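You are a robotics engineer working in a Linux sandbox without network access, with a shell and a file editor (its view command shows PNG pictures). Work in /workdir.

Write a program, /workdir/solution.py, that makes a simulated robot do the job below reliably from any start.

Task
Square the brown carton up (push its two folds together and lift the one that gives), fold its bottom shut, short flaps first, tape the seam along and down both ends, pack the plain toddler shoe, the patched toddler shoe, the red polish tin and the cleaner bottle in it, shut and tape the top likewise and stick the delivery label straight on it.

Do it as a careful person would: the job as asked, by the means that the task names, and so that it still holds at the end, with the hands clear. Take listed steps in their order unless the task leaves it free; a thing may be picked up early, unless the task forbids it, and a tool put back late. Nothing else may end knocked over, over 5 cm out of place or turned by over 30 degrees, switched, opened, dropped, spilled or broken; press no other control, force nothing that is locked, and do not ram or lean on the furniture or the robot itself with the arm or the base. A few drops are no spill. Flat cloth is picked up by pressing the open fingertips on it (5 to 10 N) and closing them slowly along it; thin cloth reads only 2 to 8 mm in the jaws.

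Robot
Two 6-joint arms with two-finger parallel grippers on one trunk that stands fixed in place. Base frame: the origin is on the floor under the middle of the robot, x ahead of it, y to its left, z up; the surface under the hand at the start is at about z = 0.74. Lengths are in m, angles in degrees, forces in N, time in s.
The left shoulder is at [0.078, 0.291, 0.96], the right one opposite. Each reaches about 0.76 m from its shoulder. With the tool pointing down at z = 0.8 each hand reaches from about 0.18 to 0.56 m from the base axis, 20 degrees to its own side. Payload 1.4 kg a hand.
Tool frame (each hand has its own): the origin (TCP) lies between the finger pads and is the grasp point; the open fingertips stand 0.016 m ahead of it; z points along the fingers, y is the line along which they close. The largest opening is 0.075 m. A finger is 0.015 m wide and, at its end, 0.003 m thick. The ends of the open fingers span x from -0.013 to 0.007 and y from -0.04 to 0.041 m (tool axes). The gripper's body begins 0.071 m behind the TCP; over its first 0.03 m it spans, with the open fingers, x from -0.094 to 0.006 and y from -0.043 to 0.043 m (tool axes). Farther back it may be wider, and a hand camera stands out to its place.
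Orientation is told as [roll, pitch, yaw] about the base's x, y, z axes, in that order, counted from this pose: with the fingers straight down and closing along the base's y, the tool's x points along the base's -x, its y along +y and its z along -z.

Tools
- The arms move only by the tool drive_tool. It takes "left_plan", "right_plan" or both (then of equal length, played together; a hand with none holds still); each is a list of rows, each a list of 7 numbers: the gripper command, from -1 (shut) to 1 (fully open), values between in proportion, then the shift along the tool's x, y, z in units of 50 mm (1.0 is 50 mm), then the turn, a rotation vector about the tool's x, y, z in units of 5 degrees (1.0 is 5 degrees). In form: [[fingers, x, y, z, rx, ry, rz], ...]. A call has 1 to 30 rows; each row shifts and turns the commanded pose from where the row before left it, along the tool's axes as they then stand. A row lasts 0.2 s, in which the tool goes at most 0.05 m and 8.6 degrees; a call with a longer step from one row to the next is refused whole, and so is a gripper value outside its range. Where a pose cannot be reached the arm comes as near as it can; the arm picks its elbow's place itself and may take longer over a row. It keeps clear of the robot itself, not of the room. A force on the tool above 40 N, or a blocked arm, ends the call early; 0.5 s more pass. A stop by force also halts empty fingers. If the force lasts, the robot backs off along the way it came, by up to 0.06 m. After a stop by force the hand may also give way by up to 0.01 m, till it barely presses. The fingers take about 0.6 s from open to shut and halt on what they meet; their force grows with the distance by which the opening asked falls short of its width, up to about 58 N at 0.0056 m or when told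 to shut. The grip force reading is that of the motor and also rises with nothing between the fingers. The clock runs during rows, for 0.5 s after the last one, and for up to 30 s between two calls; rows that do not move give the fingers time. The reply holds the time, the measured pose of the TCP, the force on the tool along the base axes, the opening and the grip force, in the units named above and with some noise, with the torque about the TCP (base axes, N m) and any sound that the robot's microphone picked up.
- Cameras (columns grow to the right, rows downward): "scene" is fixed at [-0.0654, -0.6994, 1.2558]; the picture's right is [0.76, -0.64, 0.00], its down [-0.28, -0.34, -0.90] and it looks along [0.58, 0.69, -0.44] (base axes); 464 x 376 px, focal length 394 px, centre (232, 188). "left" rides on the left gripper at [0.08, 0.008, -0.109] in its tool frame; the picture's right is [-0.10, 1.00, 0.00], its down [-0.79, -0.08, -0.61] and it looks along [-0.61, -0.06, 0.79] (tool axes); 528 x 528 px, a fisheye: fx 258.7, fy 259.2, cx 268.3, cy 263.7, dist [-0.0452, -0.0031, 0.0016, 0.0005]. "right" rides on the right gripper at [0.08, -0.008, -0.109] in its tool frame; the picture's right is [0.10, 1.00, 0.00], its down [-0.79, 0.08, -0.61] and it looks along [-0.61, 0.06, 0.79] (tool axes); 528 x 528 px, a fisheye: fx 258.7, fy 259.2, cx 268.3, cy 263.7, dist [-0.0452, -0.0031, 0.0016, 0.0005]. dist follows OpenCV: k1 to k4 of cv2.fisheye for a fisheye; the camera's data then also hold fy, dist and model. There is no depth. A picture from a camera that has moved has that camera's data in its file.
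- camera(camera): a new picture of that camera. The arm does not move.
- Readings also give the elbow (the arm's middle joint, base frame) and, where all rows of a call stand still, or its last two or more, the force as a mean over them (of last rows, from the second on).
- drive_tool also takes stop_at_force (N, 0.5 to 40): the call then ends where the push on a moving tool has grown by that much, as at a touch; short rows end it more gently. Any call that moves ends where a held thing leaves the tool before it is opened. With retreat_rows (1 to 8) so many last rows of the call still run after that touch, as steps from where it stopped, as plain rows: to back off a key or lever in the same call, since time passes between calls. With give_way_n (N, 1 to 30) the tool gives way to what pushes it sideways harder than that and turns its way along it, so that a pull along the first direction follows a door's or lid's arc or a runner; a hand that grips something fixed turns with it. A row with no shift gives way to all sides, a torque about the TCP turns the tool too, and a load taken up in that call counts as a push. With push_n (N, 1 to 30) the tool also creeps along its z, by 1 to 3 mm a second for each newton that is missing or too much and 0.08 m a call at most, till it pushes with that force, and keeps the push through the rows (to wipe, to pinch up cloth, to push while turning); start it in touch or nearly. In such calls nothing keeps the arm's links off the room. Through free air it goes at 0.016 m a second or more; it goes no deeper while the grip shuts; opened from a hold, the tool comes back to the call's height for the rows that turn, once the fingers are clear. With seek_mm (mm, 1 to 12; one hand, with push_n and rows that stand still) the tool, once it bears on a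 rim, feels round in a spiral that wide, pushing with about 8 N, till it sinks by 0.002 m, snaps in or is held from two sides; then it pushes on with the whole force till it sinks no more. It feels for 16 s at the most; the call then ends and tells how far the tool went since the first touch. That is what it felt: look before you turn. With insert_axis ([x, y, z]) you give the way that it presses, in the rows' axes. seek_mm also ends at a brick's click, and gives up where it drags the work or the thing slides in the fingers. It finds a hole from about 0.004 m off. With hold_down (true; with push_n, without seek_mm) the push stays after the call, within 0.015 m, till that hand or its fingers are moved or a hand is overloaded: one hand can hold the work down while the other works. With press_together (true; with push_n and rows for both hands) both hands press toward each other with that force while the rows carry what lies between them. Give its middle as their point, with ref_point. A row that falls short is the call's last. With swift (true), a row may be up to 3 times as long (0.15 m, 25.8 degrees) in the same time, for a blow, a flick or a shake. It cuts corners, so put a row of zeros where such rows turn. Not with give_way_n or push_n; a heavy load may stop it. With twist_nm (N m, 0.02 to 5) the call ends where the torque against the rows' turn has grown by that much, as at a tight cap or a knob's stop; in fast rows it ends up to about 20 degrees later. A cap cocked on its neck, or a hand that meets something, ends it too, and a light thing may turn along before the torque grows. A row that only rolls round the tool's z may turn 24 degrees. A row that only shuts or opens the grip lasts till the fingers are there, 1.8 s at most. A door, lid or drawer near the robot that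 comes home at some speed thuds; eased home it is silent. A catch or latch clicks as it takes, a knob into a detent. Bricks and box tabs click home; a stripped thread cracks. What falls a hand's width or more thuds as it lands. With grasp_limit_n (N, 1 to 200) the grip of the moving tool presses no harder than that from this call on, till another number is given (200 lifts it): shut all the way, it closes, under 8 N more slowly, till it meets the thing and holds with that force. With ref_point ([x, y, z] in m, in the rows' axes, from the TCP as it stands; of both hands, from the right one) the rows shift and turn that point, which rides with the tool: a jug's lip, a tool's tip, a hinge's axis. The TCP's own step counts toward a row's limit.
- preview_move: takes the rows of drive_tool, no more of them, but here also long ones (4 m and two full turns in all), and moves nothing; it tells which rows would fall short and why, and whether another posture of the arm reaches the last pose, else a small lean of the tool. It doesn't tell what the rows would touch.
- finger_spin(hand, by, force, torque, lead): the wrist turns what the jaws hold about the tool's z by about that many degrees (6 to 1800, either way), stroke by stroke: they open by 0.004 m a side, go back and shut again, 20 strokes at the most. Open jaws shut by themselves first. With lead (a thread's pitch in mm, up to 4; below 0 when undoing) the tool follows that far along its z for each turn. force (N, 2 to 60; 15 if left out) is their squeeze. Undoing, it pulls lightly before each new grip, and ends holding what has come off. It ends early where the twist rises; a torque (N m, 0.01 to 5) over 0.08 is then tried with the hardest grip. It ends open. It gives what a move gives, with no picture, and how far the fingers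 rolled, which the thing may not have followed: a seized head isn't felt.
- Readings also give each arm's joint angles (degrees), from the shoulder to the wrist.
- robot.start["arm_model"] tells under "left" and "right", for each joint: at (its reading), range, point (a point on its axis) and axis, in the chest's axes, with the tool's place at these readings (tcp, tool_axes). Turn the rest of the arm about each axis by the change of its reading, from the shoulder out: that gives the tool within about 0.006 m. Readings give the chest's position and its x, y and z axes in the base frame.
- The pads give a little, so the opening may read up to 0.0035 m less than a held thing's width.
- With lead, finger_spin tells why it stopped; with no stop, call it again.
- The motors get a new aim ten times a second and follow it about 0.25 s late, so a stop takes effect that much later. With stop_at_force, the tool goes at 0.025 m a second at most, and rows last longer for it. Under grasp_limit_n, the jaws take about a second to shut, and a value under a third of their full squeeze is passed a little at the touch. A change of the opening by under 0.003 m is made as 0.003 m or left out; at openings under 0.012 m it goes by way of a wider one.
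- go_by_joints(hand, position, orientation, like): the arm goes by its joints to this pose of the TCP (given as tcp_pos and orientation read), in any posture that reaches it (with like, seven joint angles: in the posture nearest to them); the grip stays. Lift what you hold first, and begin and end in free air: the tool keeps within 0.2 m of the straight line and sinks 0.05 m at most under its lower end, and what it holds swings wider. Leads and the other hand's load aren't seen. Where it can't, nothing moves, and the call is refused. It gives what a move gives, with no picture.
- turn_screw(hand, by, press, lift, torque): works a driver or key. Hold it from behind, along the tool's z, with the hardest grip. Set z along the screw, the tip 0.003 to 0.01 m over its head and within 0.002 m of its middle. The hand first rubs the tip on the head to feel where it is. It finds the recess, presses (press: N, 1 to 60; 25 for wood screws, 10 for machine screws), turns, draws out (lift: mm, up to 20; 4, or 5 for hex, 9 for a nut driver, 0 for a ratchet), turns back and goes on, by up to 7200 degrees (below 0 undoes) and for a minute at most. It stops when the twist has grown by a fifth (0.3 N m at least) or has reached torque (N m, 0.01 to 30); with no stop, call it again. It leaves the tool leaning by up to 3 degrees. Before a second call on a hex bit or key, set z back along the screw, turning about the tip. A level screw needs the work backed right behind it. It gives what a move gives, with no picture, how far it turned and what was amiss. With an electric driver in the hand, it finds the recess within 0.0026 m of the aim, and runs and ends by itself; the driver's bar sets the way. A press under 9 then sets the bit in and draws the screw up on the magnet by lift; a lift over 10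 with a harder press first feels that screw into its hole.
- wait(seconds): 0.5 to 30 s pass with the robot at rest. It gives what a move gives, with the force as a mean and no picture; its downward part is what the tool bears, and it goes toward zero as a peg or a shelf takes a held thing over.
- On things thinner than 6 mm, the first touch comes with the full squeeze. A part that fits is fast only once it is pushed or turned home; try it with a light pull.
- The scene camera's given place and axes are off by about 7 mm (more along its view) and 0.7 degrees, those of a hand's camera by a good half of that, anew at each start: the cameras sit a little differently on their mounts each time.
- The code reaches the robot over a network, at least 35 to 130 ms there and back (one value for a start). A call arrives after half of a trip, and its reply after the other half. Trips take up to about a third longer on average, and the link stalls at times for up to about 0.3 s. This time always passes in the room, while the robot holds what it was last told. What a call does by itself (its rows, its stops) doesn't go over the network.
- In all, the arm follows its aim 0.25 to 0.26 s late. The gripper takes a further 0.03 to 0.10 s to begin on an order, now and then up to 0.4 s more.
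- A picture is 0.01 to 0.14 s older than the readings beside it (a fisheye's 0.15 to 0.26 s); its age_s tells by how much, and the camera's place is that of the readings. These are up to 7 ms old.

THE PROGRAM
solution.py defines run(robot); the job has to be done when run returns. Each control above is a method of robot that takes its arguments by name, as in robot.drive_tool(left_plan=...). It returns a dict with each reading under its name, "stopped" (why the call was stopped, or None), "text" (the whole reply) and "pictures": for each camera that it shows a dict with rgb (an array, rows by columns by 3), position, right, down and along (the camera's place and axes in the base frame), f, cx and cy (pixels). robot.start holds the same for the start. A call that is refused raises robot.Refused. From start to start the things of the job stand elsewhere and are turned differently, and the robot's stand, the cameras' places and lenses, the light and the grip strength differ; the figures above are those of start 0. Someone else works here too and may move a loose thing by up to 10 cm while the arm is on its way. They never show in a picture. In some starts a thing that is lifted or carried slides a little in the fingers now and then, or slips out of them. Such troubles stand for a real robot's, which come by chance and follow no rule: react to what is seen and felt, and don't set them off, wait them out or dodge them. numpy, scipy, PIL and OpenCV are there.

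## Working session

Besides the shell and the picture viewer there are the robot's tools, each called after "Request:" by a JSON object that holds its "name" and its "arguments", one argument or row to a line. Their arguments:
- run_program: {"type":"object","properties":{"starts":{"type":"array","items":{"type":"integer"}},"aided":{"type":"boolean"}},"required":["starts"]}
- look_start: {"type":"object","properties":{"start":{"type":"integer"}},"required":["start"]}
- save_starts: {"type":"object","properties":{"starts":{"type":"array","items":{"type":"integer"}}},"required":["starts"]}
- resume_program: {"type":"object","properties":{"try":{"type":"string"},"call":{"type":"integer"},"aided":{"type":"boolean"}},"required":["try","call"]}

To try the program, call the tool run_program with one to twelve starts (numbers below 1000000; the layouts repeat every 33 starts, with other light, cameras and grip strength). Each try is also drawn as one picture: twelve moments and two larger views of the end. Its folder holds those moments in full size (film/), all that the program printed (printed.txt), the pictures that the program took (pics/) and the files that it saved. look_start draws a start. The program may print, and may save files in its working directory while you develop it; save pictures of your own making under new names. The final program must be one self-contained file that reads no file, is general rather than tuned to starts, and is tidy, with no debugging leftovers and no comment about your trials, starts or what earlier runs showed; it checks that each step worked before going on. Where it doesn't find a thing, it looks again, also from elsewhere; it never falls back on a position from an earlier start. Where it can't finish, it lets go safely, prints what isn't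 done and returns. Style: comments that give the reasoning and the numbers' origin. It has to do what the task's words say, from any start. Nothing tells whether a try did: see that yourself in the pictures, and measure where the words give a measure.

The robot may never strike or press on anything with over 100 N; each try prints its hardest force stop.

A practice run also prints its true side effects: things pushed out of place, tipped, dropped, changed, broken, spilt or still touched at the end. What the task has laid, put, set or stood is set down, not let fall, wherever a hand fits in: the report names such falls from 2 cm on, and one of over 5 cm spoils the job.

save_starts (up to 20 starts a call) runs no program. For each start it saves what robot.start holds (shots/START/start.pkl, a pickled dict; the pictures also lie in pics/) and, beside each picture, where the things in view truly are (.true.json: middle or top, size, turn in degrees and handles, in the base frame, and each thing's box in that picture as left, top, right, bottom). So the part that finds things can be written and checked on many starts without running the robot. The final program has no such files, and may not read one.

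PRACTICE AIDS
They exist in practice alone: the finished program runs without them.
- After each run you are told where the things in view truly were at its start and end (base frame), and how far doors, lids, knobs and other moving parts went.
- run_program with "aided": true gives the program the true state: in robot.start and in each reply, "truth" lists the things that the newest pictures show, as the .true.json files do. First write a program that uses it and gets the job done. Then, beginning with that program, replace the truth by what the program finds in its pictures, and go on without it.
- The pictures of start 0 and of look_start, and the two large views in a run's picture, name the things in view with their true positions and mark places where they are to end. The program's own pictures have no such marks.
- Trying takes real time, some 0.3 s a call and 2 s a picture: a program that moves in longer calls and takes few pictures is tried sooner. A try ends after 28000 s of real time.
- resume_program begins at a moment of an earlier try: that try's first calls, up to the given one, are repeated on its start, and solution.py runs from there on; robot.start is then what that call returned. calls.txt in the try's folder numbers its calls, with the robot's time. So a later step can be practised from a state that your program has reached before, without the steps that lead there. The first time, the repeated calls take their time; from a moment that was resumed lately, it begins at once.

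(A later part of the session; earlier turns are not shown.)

View /workdir/v/au_a.png

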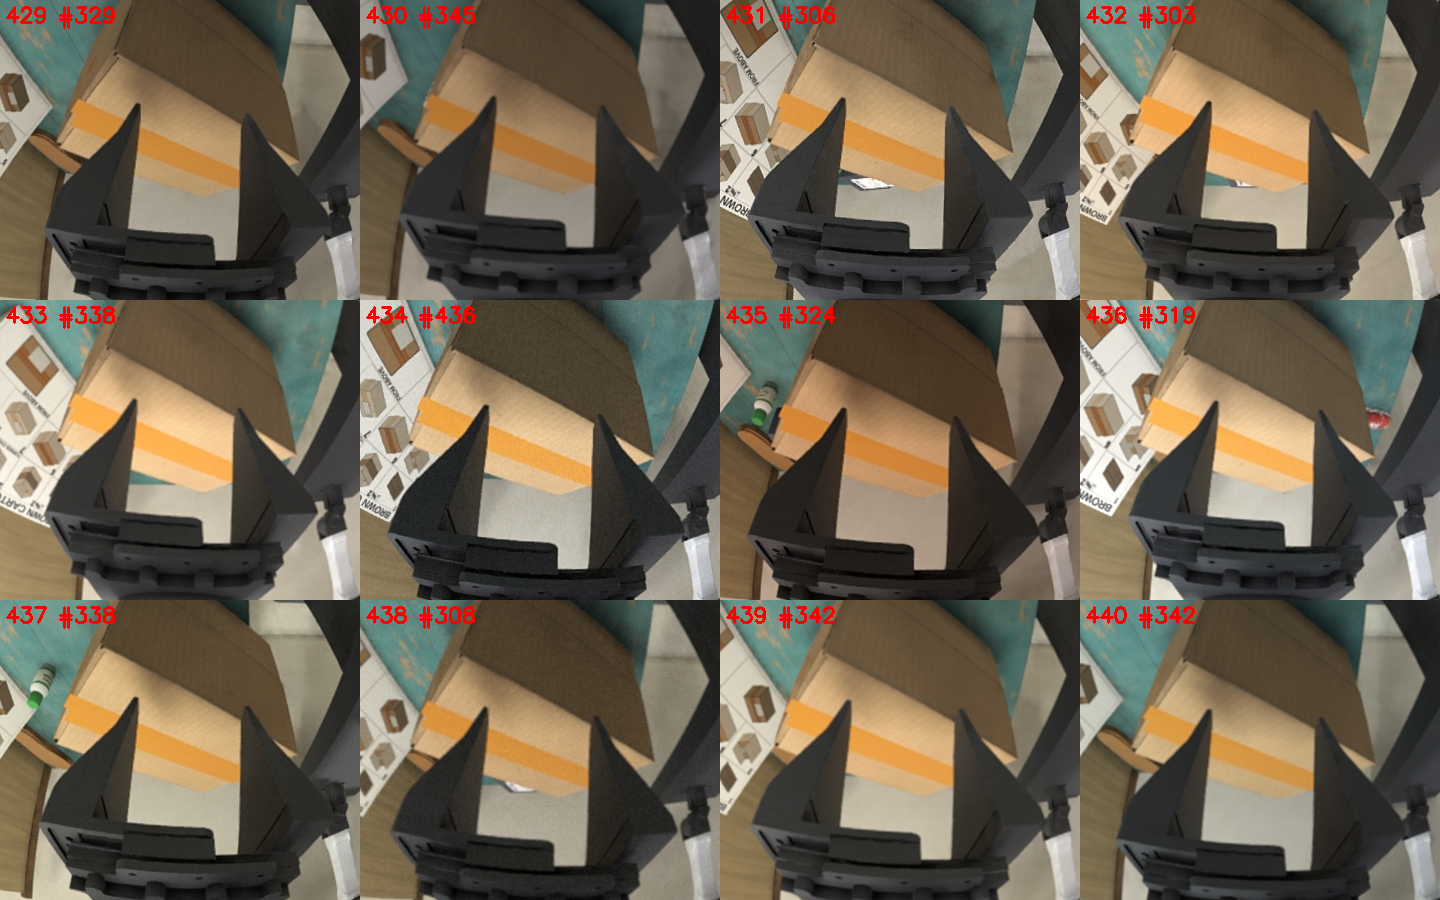

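View /workdir/v/au_b.png

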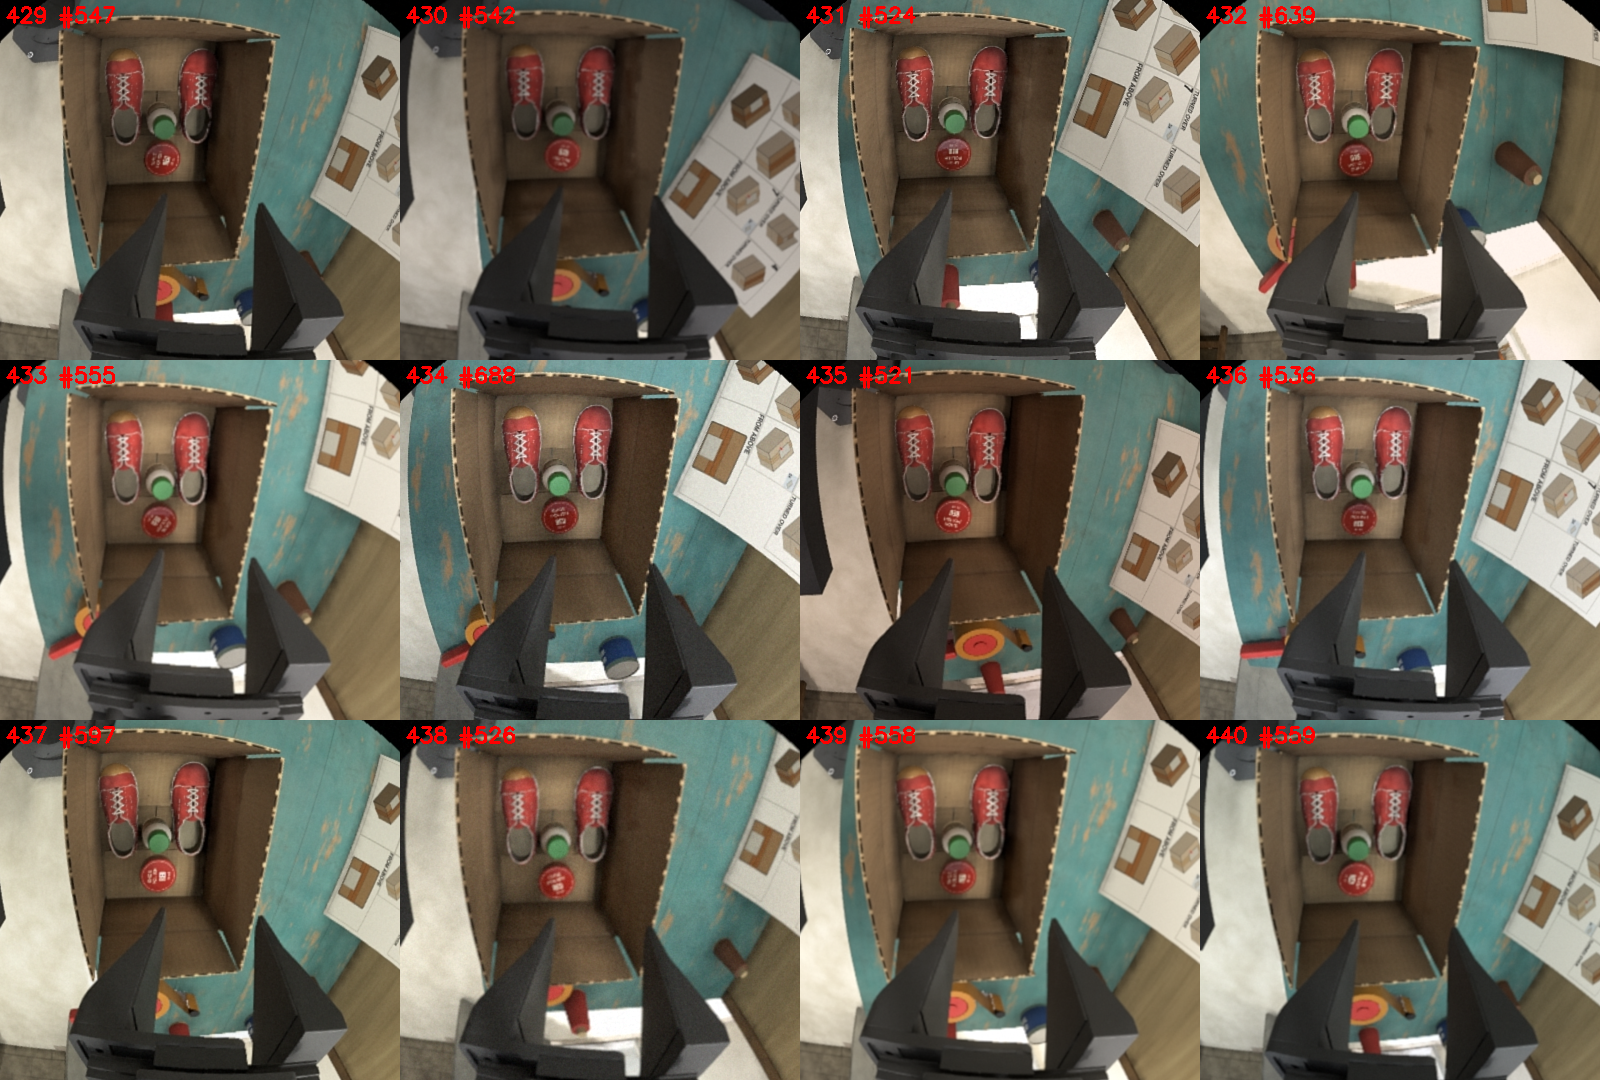

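View /workdir/v/au_c.png

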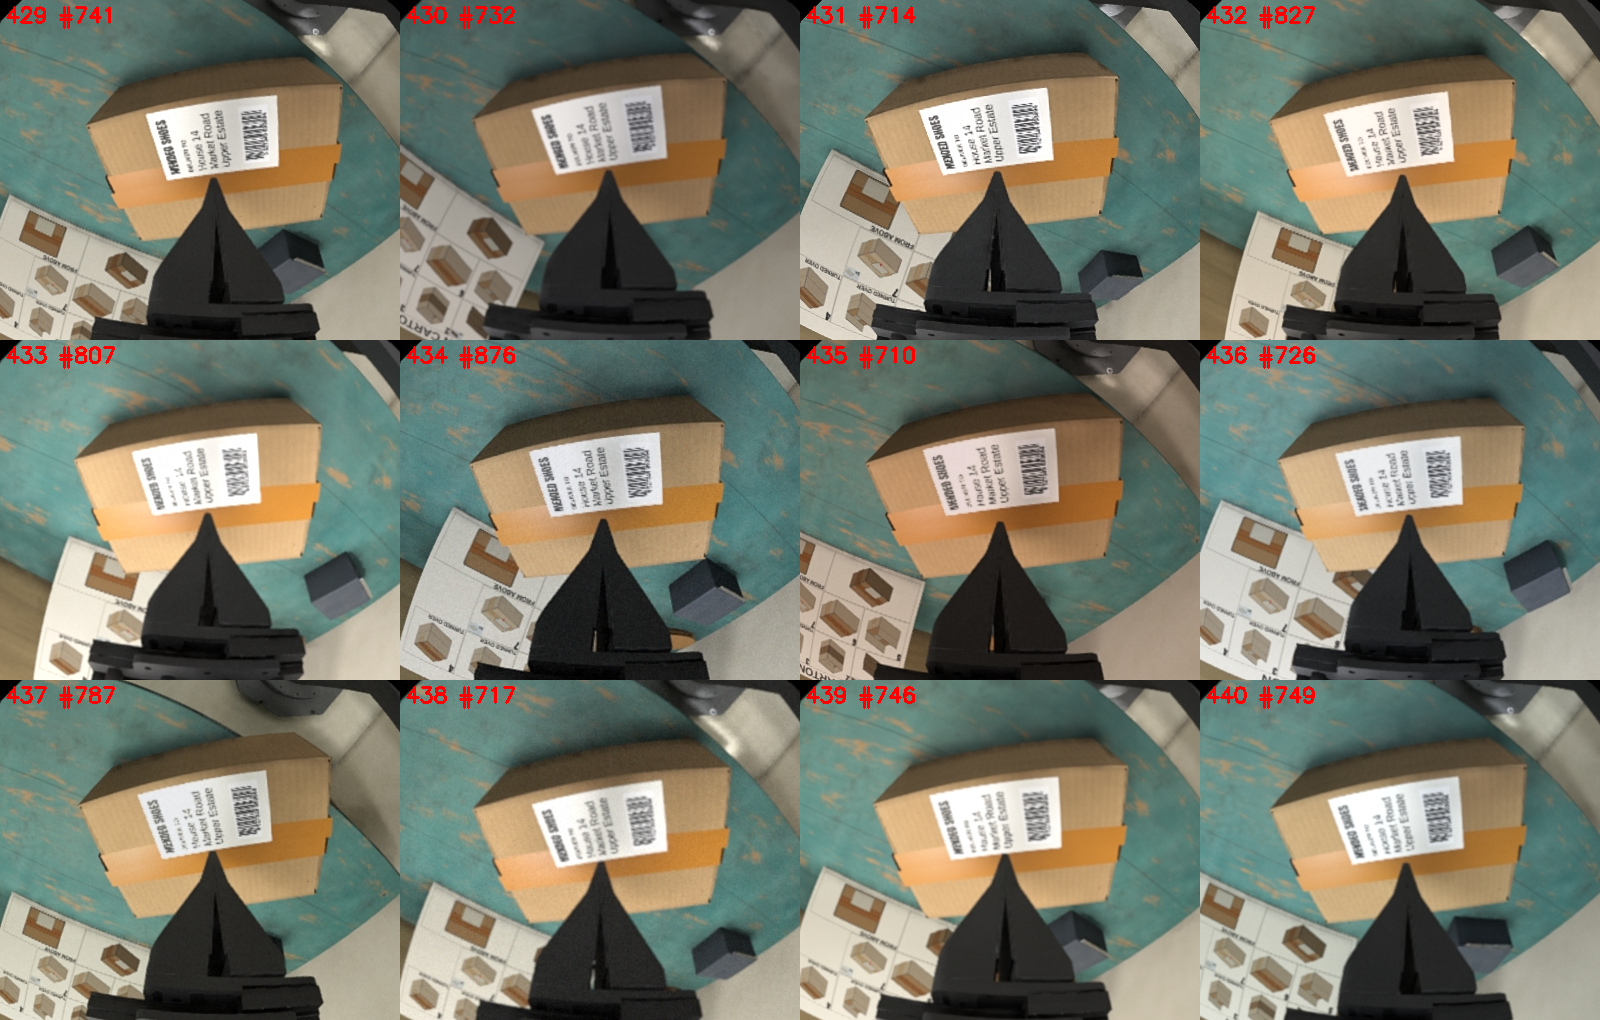

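Request:
{"name": "run_program", "arguments": {
  "starts": [441,442,443,444,445,446,447,448,449,450,451,452],
  "aided": false
}}

```text
start 441: the program ran to its end; ended at 1535 s after 822 calls; force stops 0; side effects: none; picture: runs/155_start441/film.png
truly, at the start (base frame, m): plain toddler shoe middle [0.249, 0.17, 0.761], turned 179.0 degrees; brown carton inside top [0.314, -0.171, 0.828], turned -96.0 degrees; patched toddler shoe middle [0.303, 0.008, 0.761], turned 94.0 degrees; red polish tin middle [0.496, -0.017, 0.752], turned 92.0 degrees; cleaner bottle middle [0.345, 0.098, 0.784], turned 117.0 degrees; delivery label middle [0.482, 0.123, 0.815], turned -68.0 degrees; brown carton left bottom flap middle [0.273, -0.131, 0.749], turned to 0.0 degrees (shut 90.0, open 0.0); brown carton front bottom flap middle [0.265, -0.165, 0.742], turned to 0.0 degrees (shut 90.0, open 0.0); brown carton left wall middle [0.367, -0.141, 0.749], turned to 2.0 degrees (shut 90.0, open 0.0); brown carton back bottom flap middle [0.246, -0.334, 0.752], turned to 0.0 degrees (shut 90.0, open 0.0); brown carton back wall middle [0.345, -0.345, 0.752], turned to 178.0 degrees (shut 90.0, open 0.0); brown carton left top flap middle [0.461, -0.151, 0.749], turned to 0.0 degrees (shut 90.0, open 0.0); brown carton front top flap middle [0.461, -0.187, 0.742], turned to 0.0 degrees (shut 90.0, open 0.0); brown carton right bottom flap middle [0.246, -0.369, 0.745], turned to -0.0 degrees (shut 90.0, open 0.0); brown carton right wall middle [0.341, -0.38, 0.745], turned to 2.0 degrees (shut 90.0, open 0.0); label feeder middle [0.506, 0.133, 0.777], turned -68.0 degrees
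truly, at the end (base frame, m): brown carton middle [0.509, -0.04, 0.797], turned -44.0 degrees; delivery label middle [0.414, -0.13, 0.855], turned -134.0 degrees; brown carton back top flap middle [0.414, -0.13, 0.853], turned to 90.2 degrees (shut 90.0, open 0.0); brown carton right top flap middle [0.505, -0.154, 0.847], turned to 93.3 degrees (shut 90.0, open 0.0); brown carton back wall middle [0.385, -0.161, 0.797], turned to 88.0 degrees (shut 90.0, open 0.0); brown carton front top flap middle [0.479, -0.071, 0.853], turned to 90.3 degrees (shut 90.0, open 0.0); brown carton right wall middle [0.535, -0.185, 0.797], turned to 92.0 degrees (shut 90.0, open 0.0)
truly, parts that move: brown carton left bottom flap turns from 90 (shut) to 0 (open) degrees: 0 at the start, 0 to 158.9 on the way, 89.7 at the end; brown carton front bottom flap turns from 90 (shut) to 0 (open) degrees: 0 at the start, -2.3 to 90.3 on the way, 90 at the end; brown carton left wall turns from 90 (shut) to 0 (open) degrees: 2 at the start, 2 to 135 on the way, 92 at the end; brown carton back bottom flap turns from 90 (shut) to 0 (open) degrees: 0 at the start, -10 to 90.3 on the way, 90 at the end; brown carton back wall turns from 90 (shut) to 0 (open) degrees: 178 at the start, 45 to 178 on the way, 88 at the end; brown carton left top flap turns from 90 (shut) to 0 (open) degrees: 0 at the start, 0 to 145.7 on the way, 90 at the end; brown carton front top flap turns from 90 (shut) to 0 (open) degrees: 0 at the start, -11.9 to 90.3 on the way, 90.3 at the end; brown carton right bottom flap turns from 90 (shut) to 0 (open) degrees: -0 at the start, -0 to 145.7 on the way, 89.7 at the end
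Trying to tape the top: the strip of tape is not whole

start 442: the program ran to its end; ended at 1150 s after 640 calls; force stops 0; side effects: none; picture: runs/155_start442/film.png
truly, at the start (base frame, m): brown carton middle [0.405, -0.21, 0.742], turned -74.0 degrees; plain toddler shoe middle [0.334, 0.185, 0.761], turned 31.0 degrees; brown carton inside top [0.357, -0.224, 0.828], turned -74.0 degrees; patched toddler shoe middle [0.286, 0.026, 0.761], turned 81.0 degrees; red polish tin middle [0.417, -0.013, 0.752], turned -92.0 degrees; cleaner bottle middle [0.495, 0.037, 0.784], turned -173.0 degrees; delivery label middle [0.499, 0.145, 0.815], turned -74.0 degrees; brown carton left bottom flap middle [0.304, -0.202, 0.749], turned to 0.0 degrees (shut 90.0, open 0.0); brown carton front bottom flap middle [0.31, -0.237, 0.742], turned to 0.0 degrees (shut 90.0, open 0.0); brown carton left wall middle [0.396, -0.176, 0.749], turned to 2.0 degrees (shut 90.0, open 0.0); brown carton left top flap middle [0.487, -0.151, 0.749], turned to 0.0 degrees (shut 90.0, open 0.0); brown carton back bottom flap middle [0.355, -0.4, 0.752], turned to 0.0 degrees (shut 90.0, open 0.0); brown carton front top flap middle [0.5, -0.184, 0.742], turned to 0.0 degrees (shut 90.0, open 0.0); brown carton back wall middle [0.451, -0.374, 0.752], turned to 178.0 degrees (shut 90.0, open 0.0); brown carton right bottom flap middle [0.369, -0.433, 0.745], turned to -0.0 degrees (shut 90.0, open 0.0); brown carton right wall middle [0.46, -0.408, 0.745], turned to 2.0 degrees (shut 90.0, open 0.0)
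truly, at the end (base frame, m): brown carton middle [0.462, -0.285, 0.797], turned -82.0 degrees; plain toddler shoe middle [0.421, -0.254, 0.768], turned 11.0 degrees; red polish tin middle [0.39, -0.365, 0.76], turned 25.0 degrees; cleaner bottle middle [0.586, -0.083, 0.759], turned 120.0 degrees; delivery label middle [0.499, 0.145, 0.815], turned -74.0 degrees; brown carton right top flap middle [0.392, -0.414, 0.892], turned to 0.0 degrees (shut 90.0, open 0.0); brown carton back top flap middle [0.29, -0.302, 0.896], turned to 1.1 degrees (shut 90.0, open 0.0); brown carton front top flap middle [0.463, -0.285, 0.896], turned to -0.8 degrees (shut 90.0, open 0.0); brown carton left top flap middle [0.359, -0.173, 0.892], turned to 0.0 degrees (shut 90.0, open 0.0); brown carton right wall middle [0.392, -0.414, 0.797], turned to 92.1 degrees (shut 90.0, open 0.0); brown carton back wall middle [0.289, -0.302, 0.797], turned to 87.9 degrees (shut 90.0, open 0.0); brown carton left wall middle [0.359, -0.173, 0.797], turned to 92.1 degrees (shut 90.0, open 0.0); brown carton right bottom flap middle [0.388, -0.371, 0.746], turned to 90.0 degrees (shut 90.0, open 0.0); brown carton front bottom flap middle [0.419, -0.291, 0.742], turned to 90.2 degrees (shut 90.0, open 0.0)
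truly, parts that move: brown carton left bottom flap turns from 90 (shut) to 0 (open) degrees: 0 at the start, 0 to 153.7 on the way, 90 at the end; brown carton front bottom flap turns from 90 (shut) to 0 (open) degrees: 0 at the start, -2.1 to 90.3 on the way, 90.2 at the end; brown carton left wall turns from 90 (shut) to 0 (open) degrees: 2 at the start, 2 to 135 on the way, 92.1 at the end; brown carton left top flap turns from 90 (shut) to 0 (open) degrees: 0 at the start, 0 to 0 on the way, 0 at the end; brown carton back bottom flap turns from 90 (shut) to 0 (open) degrees: 0 at the start, -10.1 to 90.4 on the way, 90.3 at the end; brown carton front top flap turns from 90 (shut) to 0 (open) degrees: 0 at the start, -10 to 3.4 on the way, -0.8 at the end; brown carton back wall turns from 90 (shut) to 0 (open) degrees: 178 at the start, 45 to 178 on the way, 87.9 at the end; brown carton right bottom flap turns from 90 (shut) to 0 (open) degrees: -0 at the start, -0 to 148.8 on the way, 90 at the end
Trying to pack the patched shoe: a move was stopped: stopped in row 4 (left hand): the held thing left the tool; the commanded pose is now the measured one
Trying to pack the bottle: a move was stopped: stopped in row 9 (right hand): the held thing left the tool; the commanded pose is now the measured one
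Trying to pack the bottle: no way is found to reach the bottle
Trying to pack the bottle: no way is found to reach the bottle
Trying to pack the bottle: no way is found to reach the bottle
Trying to pack the bottle: no way is found to reach the bottle
Trying to pack the bottle: no way is found to reach the bottle
Not done: pack the bottle; bring the carton between the hands; fold the short top flaps; set it straight again; have the tape gun ready again; fold the long top flaps; tape the top; put the tape gun down; stick the label on; see that the label lies straight

start 443: the program ran to its end; ended at 1360 s after 737 calls; force stops 0; side effects: none; picture: runs/155_start443/film.png
truly, at the start (base frame, m): brown carton middle [0.411, -0.047, 0.742], turned -93.0 degrees; plain toddler shoe middle [0.328, 0.309, 0.761], turned 6.0 degrees; brown carton inside top [0.361, -0.044, 0.828], turned -93.0 degrees; patched toddler shoe middle [0.359, 0.129, 0.761], turned -91.0 degrees; red polish tin middle [0.421, 0.292, 0.752], turned -143.0 degrees; cleaner bottle middle [0.501, 0.388, 0.784], turned 163.0 degrees; delivery label middle [0.555, 0.225, 0.815], turned -54.0 degrees; brown carton left bottom flap middle [0.318, -0.006, 0.749], turned to 0.0 degrees (shut 90.0, open 0.0); brown carton front bottom flap middle [0.312, -0.041, 0.742], turned to 0.0 degrees (shut 90.0, open 0.0); brown carton left wall middle [0.413, -0.012, 0.749], turned to 2.0 degrees (shut 90.0, open 0.0); brown carton back bottom flap middle [0.302, -0.211, 0.752], turned to 0.0 degrees (shut 90.0, open 0.0); brown carton right bottom flap middle [0.304, -0.246, 0.745], turned to -0.0 degrees (shut 90.0, open 0.0); brown carton back wall middle [0.401, -0.217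, 0.752], turned to 178.0 degrees (shut 90.0, open 0.0); brown carton left top flap middle [0.508, -0.018, 0.749], turned to 0.0 degrees (shut 90.0, open 0.0); brown carton right wall middle [0.399, -0.252, 0.745], turned to 2.0 degrees (shut 90.0, open 0.0); label feeder middle [0.576, 0.241, 0.777], turned -54.0 degrees
truly, at the end (base frame, m): brown carton middle [0.487, -0.053, 0.797], turned -48.0 degrees; delivery label middle [0.387, -0.136, 0.855], turned -139.0 degrees; brown carton back top flap middle [0.385, -0.136, 0.853], turned to 90.2 degrees (shut 90.0, open 0.0); brown carton right top flap middle [0.474, -0.167, 0.847], turned to 92.9 degrees (shut 90.0, open 0.0); brown carton back wall middle [0.353, -0.165, 0.797], turned to 87.9 degrees (shut 90.0, open 0.0); brown carton front top flap middle [0.455, -0.082, 0.853], turned to 90.3 degrees (shut 90.0, open 0.0); brown carton right wall middle [0.501, -0.2, 0.797], turned to 92.1 degrees (shut 90.0, open 0.0); red tape gun middle [0.491, -0.434, 0.769], turned 19.0 degrees; brown carton left top flap middle [0.366, -0.052, 0.849], turned to 90.0 degrees (shut 90.0, open 0.0)
truly, parts that move: brown carton left bottom flap turns from 90 (shut) to 0 (open) degrees: 0 at the start, 0 to 150.5 on the way, 89.7 at the end; brown carton front bottom flap turns from 90 (shut) to 0 (open) degrees: 0 at the start, -1.9 to 90.3 on the way, 90 at the end; brown carton left wall turns from 90 (shut) to 0 (open) degrees: 2 at the start, 2 to 135 on the way, 92.1 at the end; brown carton back bottom flap turns from 90 (shut) to 0 (open) degrees: 0 at the start, -10.2 to 90.3 on the way, 90 at the end; brown carton right bottom flap turns from 90 (shut) to 0 (open) degrees: -0 at the start, -0 to 147.6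 on the way, 89.7 at the end; brown carton back wall turns from 90 (shut) to 0 (open) degrees: 178 at the start, 45 to 178 on the way, 87.9 at the end; brown carton left top flap turns from 90 (shut) to 0 (open) degrees: 0 at the start, 0 to 145.7 on the way, 90 at the end; brown carton right wall turns from 90 (shut) to 0 (open) degrees: 2 at the start, 2 to 135 on the way, 92.1 at the end
Trying to pack the patched shoe: no way is found to grip the patched shoe

start 444: the program ran to its end; ended at 1332 s after 693 calls; force stops 0; side effects: none; picture: runs/155_start444/film.png
truly, at the start (base frame, m): plain toddler shoe middle [0.526, 0.193, 0.761], turned -6.0 degrees; brown carton inside top [0.453, -0.16, 0.828], turned -78.0 degrees; patched toddler shoe middle [0.422, 0.175, 0.761], turned 5.0 degrees; red polish tin middle [0.7, 0.027, 0.752], turned -61.0 degrees; cleaner bottle middle [0.732, 0.125, 0.784], turned 83.0 degrees; delivery label middle [0.647, 0.243, 0.815], turned -81.0 degrees; brown carton left bottom flap middle [0.401, -0.135, 0.749], turned to 0.0 degrees (shut 90.0, open 0.0); brown carton front bottom flap middle [0.405, -0.17, 0.742], turned to 0.0 degrees (shut 90.0, open 0.0); brown carton left wall middle [0.494, -0.116, 0.749], turned to 2.0 degrees (shut 90.0, open 0.0); brown carton back bottom flap middle [0.439, -0.337, 0.752], turned to 0.0 degrees (shut 90.0, open 0.0); brown carton left top flap middle [0.587, -0.097, 0.749], turned to 0.0 degrees (shut 90.0, open 0.0); brown carton right bottom flap middle [0.45, -0.37, 0.745], turned to -0.0 degrees (shut 90.0, open 0.0); brown carton back wall middle [0.536, -0.317, 0.752], turned to 178.0 degrees (shut 90.0, open 0.0); brown carton front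 top flap middle [0.598, -0.13, 0.742], turned to 0.0 degrees (shut 90.0, open 0.0); brown carton right wall middle [0.543, -0.351, 0.745], turned to 2.0 degrees (shut 90.0, open 0.0); brown carton back top flap middle [0.633, -0.297, 0.752], turned to 0.0 degrees (shut 90.0, open 0.0)
truly, at the end (base frame, m): brown carton middle [0.526, -0.047, 0.797], turned -45.0 degrees; delivery label middle [0.432, -0.136, 0.855], turned -135.0 degrees; brown carton back top flap middle [0.429, -0.135, 0.853], turned to 90.2 degrees (shut 90.0, open 0.0); brown carton right top flap middle [0.519, -0.161, 0.847], turned to 92.4 degrees (shut 90.0, open 0.0); brown carton back wall middle [0.399, -0.166, 0.797], turned to 87.9 degrees (shut 90.0, open 0.0); brown carton front top flap middle [0.495, -0.078, 0.853], turned to 90.2 degrees (shut 90.0, open 0.0); brown carton left top flap middle [0.405, -0.052, 0.849], turned to 90.0 degrees (shut 90.0, open 0.0)
truly, parts that move: brown carton left bottom flap turns from 90 (shut) to 0 (open) degrees: 0 at the start, 0 to 154.6 on the way, 89.7 at the end; brown carton front bottom flap turns from 90 (shut) to 0 (open) degrees: 0 at the start, -2.2 to 90.3 on the way, 90 at the end; brown carton left wall turns from 90 (shut) to 0 (open) degrees: 2 at the start, 2 to 135 on the way, 92.1 at the end; brown carton back bottom flap turns from 90 (shut) to 0 (open) degrees: 0 at the start, -10.8 to 90.4 on the way, 90 at the end; brown carton left top flap turns from 90 (shut) to 0 (open) degrees: 0 at the start, 0 to 145.4 on the way, 90 at the end; brown carton right bottom flap turns from 90 (shut) to 0 (open) degrees: -0 at the start, -0 to 146.3 on the way, 89.7 at the end; brown carton back wall turns from 90 (shut)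 to 0 (open) degrees: 178 at the start, 45 to 178 on the way, 87.9 at the end; brown carton front top flap turns from 90 (shut) to 0 (open) degrees: 0 at the start, -11.9 to 90.3 on the way, 90.2 at the end

start 445: the program ran to its end; ended at 1252 s after 678 calls; force stops 0; side effects: none; picture: runs/155_start445/film.png
truly, at the start (base frame, m): brown carton middle [0.455, -0.099, 0.742], turned -66.0 degrees; plain toddler shoe middle [0.379, 0.256, 0.761], turned 72.0 degrees; brown carton inside top [0.41, -0.119, 0.828], turned -66.0 degrees; patched toddler shoe middle [0.411, 0.117, 0.761], turned -85.0 degrees; red polish tin middle [0.599, 0.118, 0.752], turned -111.0 degrees; cleaner bottle middle [0.713, 0.003, 0.784], turned -142.0 degrees; delivery label middle [0.517, 0.256, 0.815], turned -90.0 degrees; brown carton left bottom flap middle [0.354, -0.105, 0.749], turned to 0.0 degrees (shut 90.0, open 0.0); brown carton front bottom flap middle [0.365, -0.138, 0.742], turned to 0.0 degrees (shut 90.0, open 0.0); brown carton left wall middle [0.441, -0.066, 0.749], turned to 2.0 degrees (shut 90.0, open 0.0); label feeder middle [0.543, 0.256, 0.777], turned -90.0 degrees; brown carton back bottom flap middle [0.434, -0.294, 0.752], turned to 0.0 degrees (shut 90.0, open 0.0); brown carton left top flap middle [0.528, -0.028, 0.749], turned to 0.0 degrees (shut 90.0, open 0.0); brown carton right bottom flap middle [0.451, -0.324, 0.745], turned to -0.0 degrees (shut 90.0, open 0.0); brown carton back wall middle [0.524, -0.254, 0.752], turned to 178.0 degrees (shut 90.0, open 0.0); brown carton right wall middle [0.538, -0.286, 0.745], turned to 2.0 degrees (shut 90.0, open 0.0)
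truly, at the end (base frame, m): delivery label middle [0.386, -0.139, 0.856], turned -136.0 degrees; brown carton back top flap middle [0.386, -0.142, 0.853], turned to 90.2 degrees (shut 90.0, open 0.0); brown carton right top flap middle [0.475, -0.172, 0.848], turned to 91.9 degrees (shut 90.0, open 0.0); brown carton back wall middle [0.355, -0.171, 0.797], turned to 87.9 degrees (shut 90.0, open 0.0); brown carton front top flap middle [0.455, -0.088, 0.853], turned to 90.2 degrees (shut 90.0, open 0.0); brown carton right wall middle [0.503, -0.205, 0.797], turned to 92.1 degrees (shut 90.0, open 0.0); label feeder middle [0.543, 0.256, 0.777], turned -90.0 degrees
truly, parts that move: brown carton left bottom flap turns from 90 (shut) to 0 (open) degrees: 0 at the start, 0 to 152.5 on the way, 89.7 at the end; brown carton front bottom flap turns from 90 (shut) to 0 (open) degrees: 0 at the start, -2 to 90.3 on the way, 90 at the end; brown carton left wall turns from 90 (shut) to 0 (open) degrees: 2 at the start, 2 to 135 on the way, 92.1 at the end; brown carton back bottom flap turns from 90 (shut) to 0 (open) degrees: 0 at the start, -10.2 to 90.3 on the way, 90 at the end; brown carton left top flap turns from 90 (shut) to 0 (open) degrees: 0 at the start, 0 to 145 on the way, 90 at the end; brown carton right bottom flap turns from 90 (shut) to 0 (open) degrees: -0 at the start, -0 to 150.2 on the way, 89.7 at the end; brown carton back wall turns from 90 (shut) to 0 (open) degrees: 178 at the start, 45 to 178 on the way, 87.9 at the end; brown carton right wall turns from 90 (shut) to 0 (open) degrees: 2 at the start, 2 to 135 on the way, 92.1 at the end

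start 446: the program ran to its end; ended at 1264 s after 658 calls; force stops 0; side effects: none; picture: runs/155_start446/film.png
truly, at the start (base frame, m): brown carton middle [0.428, -0.1, 0.742], turned -59.0 degrees; plain toddler shoe middle [0.483, 0.3, 0.761], turned -30.0 degrees; brown carton inside top [0.385, -0.126, 0.828], turned -59.0 degrees; patched toddler shoe middle [0.363, 0.107, 0.761], turned -89.0 degrees; red polish tin middle [0.621, 0.015, 0.752], turned 60.0 degrees; cleaner bottle middle [0.491, 0.125, 0.784], turned 101.0 degrees; delivery label middle [0.664, 0.192, 0.815], turned -66.0 degrees; brown carton left bottom flap middle [0.328, -0.118, 0.749], turned to 0.0 degrees (shut 90.0, open 0.0); brown carton front bottom flap middle [0.343, -0.151, 0.742], turned to 0.0 degrees (shut 90.0, open 0.0); brown carton left wall middle [0.41, -0.07, 0.749], turned to 2.0 degrees (shut 90.0, open 0.0); brown carton left top flap middle [0.492, -0.022, 0.749], turned to 0.0 degrees (shut 90.0, open 0.0); brown carton front top flap middle [0.513, -0.05, 0.742], turned to 0.0 degrees (shut 90.0, open 0.0); brown carton back bottom flap middle [0.429, -0.297, 0.752], turned to 0.0 degrees (shut 90.0, open 0.0); brown carton back wall middle [0.514, -0.247, 0.752], turned to 178.0 degrees (shut 90.0, open 0.0); brown carton right bottom flap middle [0.45, -0.325, 0.745], turned to -0.0 degrees (shut 90.0, open 0.0); brown carton back top flap middle [0.599, -0.196, 0.752], turned to 0.0 degrees (shut 90.0, open 0.0)
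truly, at the end (base frame, m): brown carton middle [0.505, -0.05, 0.797], turned -47.0 degrees; delivery label middle [0.408, -0.137, 0.855], turned -138.0 degrees; brown carton back top flap middle [0.406, -0.134, 0.853], turned to 90.2 degrees (shut 90.0, open 0.0); brown carton right top flap middle [0.495, -0.163, 0.847], turned to 92.6 degrees (shut 90.0, open 0.0); brown carton back wall middle [0.374, -0.164, 0.797], turned to 87.9 degrees (shut 90.0, open 0.0); brown carton front top flap middle [0.474, -0.079, 0.853], turned to 90.2 degrees (shut 90.0, open 0.0); brown carton right wall middle [0.523, -0.196, 0.797], turned to 92.1 degrees (shut 90.0, open 0.0)
truly, parts that move: brown carton left bottom flap turns from 90 (shut) to 0 (open) degrees: 0 at the start, 0 to 150.9 on the way, 89.7 at the end; brown carton front bottom flap turns from 90 (shut) to 0 (open) degrees: 0 at the start, -1.5 to 90.3 on the way, 90 at the end; brown carton left wall turns from 90 (shut) to 0 (open) degrees: 2 at the start, 2 to 135 on the way, 92.1 at the end; brown carton left top flap turns from 90 (shut) to 0 (open) degrees: 0 at the start, 0 to 145 on the way, 90 at the end; brown carton front top flap turns from 90 (shut) to 0 (open) degrees: 0 at the start, -11.8 to 90.3 on the way, 90.2 at the end; brown carton back bottom flap turns from 90 (shut) to 0 (open) degrees: 0 at the start, -9.8 to 90.3 on the way, 90 at the end; brown carton back wall turns from 90 (shut) to 0 (open) degrees: 178 at the start, 45 to 178 on the way, 87.9 at the end; brown carton right bottom flap turns from 90 (shut) to 0 (open) degrees: -0 at the start, -0 to 146.7 on the way, 89.7 at the end

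start 447: the program ran to its end; ended at 1228 s after 662 calls; force stops 0; side effects: none; picture: runs/155_start447/film.png
truly, at the start (base frame, m): plain toddler shoe middle [0.353, 0.265, 0.761], turned -72.0 degrees; brown carton inside top [0.356, -0.065, 0.828], turned -109.0 degrees; patched toddler shoe middle [0.306, 0.121, 0.761], turned 101.0 degrees; red polish tin middle [0.634, -0.025, 0.752], turned -35.0 degrees; cleaner bottle middle [0.467, 0.374, 0.784], turned -106.0 degrees; delivery label middle [0.528, 0.2, 0.815], turned -84.0 degrees; brown carton left bottom flap middle [0.325, -0.017, 0.749], turned to 0.0 degrees (shut 90.0, open 0.0); brown carton front bottom flap middle [0.31, -0.049, 0.742], turned to 0.0 degrees (shut 90.0, open 0.0); brown carton left wall middle [0.415, -0.048, 0.749], turned to 2.0 degrees (shut 90.0, open 0.0); brown carton back bottom flap middle [0.255, -0.21, 0.752], turned to 0.0 degrees (shut 90.0, open 0.0); brown carton right bottom flap middle [0.247, -0.245, 0.745], turned to -0.0 degrees (shut 90.0, open 0.0); brown carton back wall middle [0.348, -0.242, 0.752], turned to 178.0 degrees (shut 90.0, open 0.0); label feeder middle [0.554, 0.203, 0.777], turned -84.0 degrees; brown carton left top flap middle [0.505, -0.079, 0.749], turned to 0.0 degrees (shut 90.0, open 0.0); brown carton right wall middle [0.337, -0.275, 0.745], turned to 2.0 degrees (shut 90.0, open 0.0); brown carton front top flap middle [0.497, -0.113, 0.742], turned to 0.0 degrees (shut 90.0, open 0.0)
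truly, at the end (base frame, m): brown carton middle [0.505, -0.054, 0.797], turned -49.0 degrees; delivery label middle [0.406, -0.135, 0.855], turned -140.0 degrees; brown carton back top flap middle [0.403, -0.134, 0.853], turned to 90.2 degrees (shut 90.0, open 0.0); brown carton right top flap middle [0.49, -0.166, 0.848], turned to 91.5 degrees (shut 90.0, open 0.0); brown carton back wall middle [0.37, -0.162, 0.797], turned to 87.9 degrees (shut 90.0, open 0.0); brown carton front top flap middle [0.473, -0.082, 0.853], turned to 90.2 degrees (shut 90.0, open 0.0); brown carton right wall middle [0.517, -0.2, 0.797], turned to 92.1 degrees (shut 90.0, open 0.0); label feeder middle [0.554, 0.203, 0.777], turned -84.0 degrees
truly, parts that move: brown carton left bottom flap turns from 90 (shut) to 0 (open) degrees: 0 at the start, 0 to 154.8 on the way, 89.7 at the end; brown carton front bottom flap turns from 90 (shut) to 0 (open) degrees: 0 at the start, -1.8 to 90.3 on the way, 90 at the end; brown carton left wall turns from 90 (shut) to 0 (open) degrees: 2 at the start, 2 to 135 on the way, 92.1 at the end; brown carton back bottom flap turns from 90 (shut) to 0 (open) degrees: 0 at the start, -9.6 to 90.3 on the way, 90 at the end; brown carton right bottom flap turns from 90 (shut) to 0 (open) degrees: -0 at the start, -0 to 143.5 on the way, 89.7 at the end; brown carton back wall turns from 90 (shut) to 0 (open) degrees: 178 at the start, 45 to 178 on the way, 87.9 at the end; brown carton left top flap turns from 90 (shut) to 0 (open) degrees: 0 at the start, 0 to 145 on the way, 90 at the end; brown carton right wall turns from 90 (shut) to 0 (open) degrees: 2 at the start, 2 to 135 on the way, 92.1 at the end

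start 448: the program ran to its end; ended at 1256 s after 676 calls; force stops 0; side effects: none; picture: runs/155_start448/film.png
truly, at the start (base frame, m): brown carton middle [0.379, -0.086, 0.742], turned -111.0 degrees; plain toddler shoe middle [0.267, 0.332, 0.761], turned 79.0 degrees; brown carton inside top [0.332, -0.068, 0.828], turned -111.0 degrees; patched toddler shoe middle [0.261, 0.137, 0.761], turned 74.0 degrees; red polish tin middle [0.422, 0.126, 0.752], turned -95.0 degrees; cleaner bottle middle [0.611, 0.121, 0.784], turned -178.0 degrees; delivery label middle [0.408, 0.26, 0.815], turned -75.0 degrees; label feeder middle [0.433, 0.266, 0.777], turned -75.0 degrees; brown carton left bottom flap middle [0.303, -0.019, 0.749], turned to 0.0 degrees (shut 90.0, open 0.0); brown carton front bottom flap middle [0.287, -0.05, 0.742], turned to 0.0 degrees (shut 90.0, open 0.0); brown carton left wall middle [0.391, -0.053, 0.749], turned to 2.0 degrees (shut 90.0, open 0.0); brown carton back bottom flap middle [0.225, -0.208, 0.752], turned to 0.0 degrees (shut 90.0, open 0.0); brown carton back wall middle [0.317, -0.244, 0.752], turned to 178.0 degrees (shut 90.0, open 0.0); brown carton right bottom flap middle [0.216, -0.242, 0.745], turned to -0.0 degrees (shut 90.0, open 0.0); brown carton left top flap middle [0.48, -0.088, 0.749], turned to 0.0 degrees (shut 90.0, open 0.0); brown carton front top flap middle [0.471, -0.122, 0.742], turned to 0.0 degrees (shut 90.0, open 0.0)
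truly, at the end (base frame, m): brown carton middle [0.499, -0.056, 0.797], turned -48.0 degrees; delivery label middle [0.398, -0.135, 0.855], turned -138.0 degrees; brown carton back top flap middle [0.397, -0.138, 0.853], turned to 90.2 degrees (shut 90.0, open 0.0); brown carton right top flap middle [0.486, -0.169, 0.847], turned to 92.6 degrees (shut 90.0, open 0.0); label feeder middle [0.433, 0.266, 0.777], turned -75.0 degrees; brown carton back wall middle [0.365, -0.166, 0.797], turned to 87.9 degrees (shut 90.0, open 0.0); brown carton front top flap middle [0.467, -0.085, 0.853], turned to 90.2 degrees (shut 90.0, open 0.0); brown carton right wall middle [0.513, -0.202, 0.797], turned to 92.1 degrees (shut 90.0, open 0.0)
truly, parts that move: brown carton left bottom flap turns from 90 (shut) to 0 (open) degrees: 0 at the start, 0 to 151.6 on the way, 89.7 at the end; brown carton front bottom flap turns from 90 (shut) to 0 (open) degrees: 0 at the start, -1.5 to 90.3 on the way, 90.2 at the end; brown carton left wall turns from 90 (shut) to 0 (open) degrees: 2 at the start, 2 to 135 on the way, 92.1 at the end; brown carton back bottom flap turns from 90 (shut) to 0 (open) degrees: 0 at the start, -10.1 to 90.3 on the way, 90 at the end; brown carton back wall turns from 90 (shut) to 0 (open) degrees: 178 at the start, 45 to 178 on the way, 87.9 at the end; brown carton right bottom flap turns from 90 (shut) to 0 (open) degrees: -0 at the start, -0 to 150.2 on the way, 89.7 at the end; brown carton left top flap turns from 90 (shut) to 0 (open) degrees: 0 at the start, 0 to 144.8 on the way, 90 at the end; brown carton front top flap turns from 90 (shut) to 0 (open) degrees: 0 at the start, -10.8 to 90.3 on the way, 90.2 at the end
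Trying to pack the plain shoe: no way is found to grip the plain shoe

start 449: the program ran to its end; ended at 1331 s after 720 calls; force stops 0; side effects: none; picture: runs/155_start449/film.png
truly, at the start (base frame, m): plain toddler shoe middle [0.344, 0.202, 0.761], turned 176.0 degrees; brown carton inside top [0.41, -0.165, 0.828], turned -90.0 degrees; patched toddler shoe middle [0.37, 0.062, 0.761], turned -80.0 degrees; red polish tin middle [0.525, 0.018, 0.752], turned -90.0 degrees; cleaner bottle middle [0.641, -0.007, 0.784], turned -172.0 degrees; delivery label middle [0.565, 0.135, 0.815], turned -90.0 degrees; brown carton left bottom flap middle [0.365, -0.13, 0.749], turned to 0.0 degrees (shut 90.0, open 0.0); brown carton front bottom flap middle [0.361, -0.165, 0.742], turned to 0.0 degrees (shut 90.0, open 0.0); brown carton back bottom flap middle [0.361, -0.335, 0.752], turned to 0.0 degrees (shut 90.0, open 0.0); brown carton left wall middle [0.46, -0.13, 0.749], turned to 2.0 degrees (shut 90.0, open 0.0); brown carton right bottom flap middle [0.365, -0.37, 0.745], turned to -0.0 degrees (shut 90.0, open 0.0); brown carton back wall middle [0.46, -0.335, 0.752], turned to 178.0 degrees (shut 90.0, open 0.0); brown carton right wall middle [0.46, -0.37, 0.745], turned to 2.0 degrees (shut 90.0, open 0.0); brown carton left top flap middle [0.555, -0.13, 0.749], turned to 0.0 degrees (shut 90.0, open 0.0); brown carton front top flap middle [0.559, -0.165, 0.742], turned to 0.0 degrees (shut 90.0, open 0.0); brown carton back top flap middle [0.559, -0.335, 0.752], turned to 0.0 degrees (shut 90.0, open 0.0)
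truly, at the end (base frame, m): brown carton middle [0.502, -0.052, 0.797], turned -47.0 degrees; plain toddler shoe middle [0.453, -0.049, 0.768], turned 43.0 degrees; delivery label middle [0.393, -0.133, 0.855], turned -141.0 degrees; brown carton back top flap middle [0.402, -0.135, 0.853], turned to 90.2 degrees (shut 90.0, open 0.0); brown carton right top flap middle [0.491, -0.165, 0.848], turned to 92.0 degrees (shut 90.0, open 0.0); brown carton back wall middle [0.37, -0.164, 0.797], turned to 87.9 degrees (shut 90.0, open 0.0); brown carton front top flap middle [0.471, -0.081, 0.853], turned to 90.2 degrees (shut 90.0, open 0.0); brown carton right wall middle [0.519, -0.198, 0.797], turned to 92.1 degrees (shut 90.0, open 0.0); brown carton left top flap middle [0.382, -0.051, 0.849], turned to 90.0 degrees (shut 90.0, open 0.0)
truly, parts that move: brown carton left bottom flap turns from 90 (shut) to 0 (open) degrees: 0 at the start, 0 to 151.8 on the way, 89.7 at the end; brown carton front bottom flap turns from 90 (shut) to 0 (open) degrees: 0 at the start, -2 to 90.3 on the way, 90 at the end; brown carton back bottom flap turns from 90 (shut) to 0 (open) degrees: 0 at the start, -10.2 to 90.3 on the way, 90 at the end; brown carton left wall turns from 90 (shut) to 0 (open) degrees: 2 at the start, 2 to 135 on the way, 92.1 at the end; brown carton right bottom flap turns from 90 (shut) to 0 (open) degrees: -0 at the start, -0 to 150.2 on the way, 89.7 at the end; brown carton back wall turns from 90 (shut) to 0 (open) degrees: 178 at the start, 45 to 178 on the way, 87.9 at the end; brown carton right wall turns from 90 (shut) to 0 (open) degrees: 2 at the start, 2 to 135 on the way, 92.1 at the end; brown carton left top flap turns from 90 (shut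) to 0 (open) degrees: 0 at the start, 0 to 145.1 on the way, 90 at the end

start 450: the program ran to its end; ended at 436 s after 344 calls; force stops 0; side effects: none; picture: runs/155_start450/film.png
truly, at the start (base frame, m): brown carton middle [0.485, -0.061, 0.742], turned -77.0 degrees; plain toddler shoe middle [0.532, 0.259, 0.761], turned 151.0 degrees; brown carton inside top [0.437, -0.072, 0.828], turned -77.0 degrees; patched toddler shoe middle [0.43, 0.127, 0.761], turned -94.0 degrees; red polish tin middle [0.561, 0.136, 0.752], turned -93.0 degrees; cleaner bottle middle [0.704, 0.004, 0.784], turned 91.0 degrees; delivery label middle [0.696, 0.203, 0.815], turned -66.0 degrees; brown carton left bottom flap middle [0.385, -0.049, 0.749], turned to 0.0 degrees (shut 90.0, open 0.0); brown carton front bottom flap middle [0.389, -0.084, 0.742], turned to 0.0 degrees (shut 90.0, open 0.0); brown carton left wall middle [0.477, -0.026, 0.749], turned to 2.0 degrees (shut 90.0, open 0.0); brown carton back bottom flap middle [0.429, -0.249, 0.752], turned to 0.0 degrees (shut 90.0, open 0.0); brown carton right bottom flap middle [0.441, -0.282, 0.745], turned to -0.0 degrees (shut 90.0, open 0.0); brown carton back wall middle [0.525, -0.226, 0.752], turned to 178.0 degrees (shut 90.0, open 0.0); brown carton left top flap middle [0.569, -0.004, 0.749], turned to 0.0 degrees (shut 90.0, open 0.0); brown carton front top flap middle [0.581, -0.037, 0.742], turned to 0.0 degrees (shut 90.0, open 0.0); brown carton right wall middle [0.533, -0.26, 0.745], turned to 2.0 degrees (shut 90.0, open 0.0)
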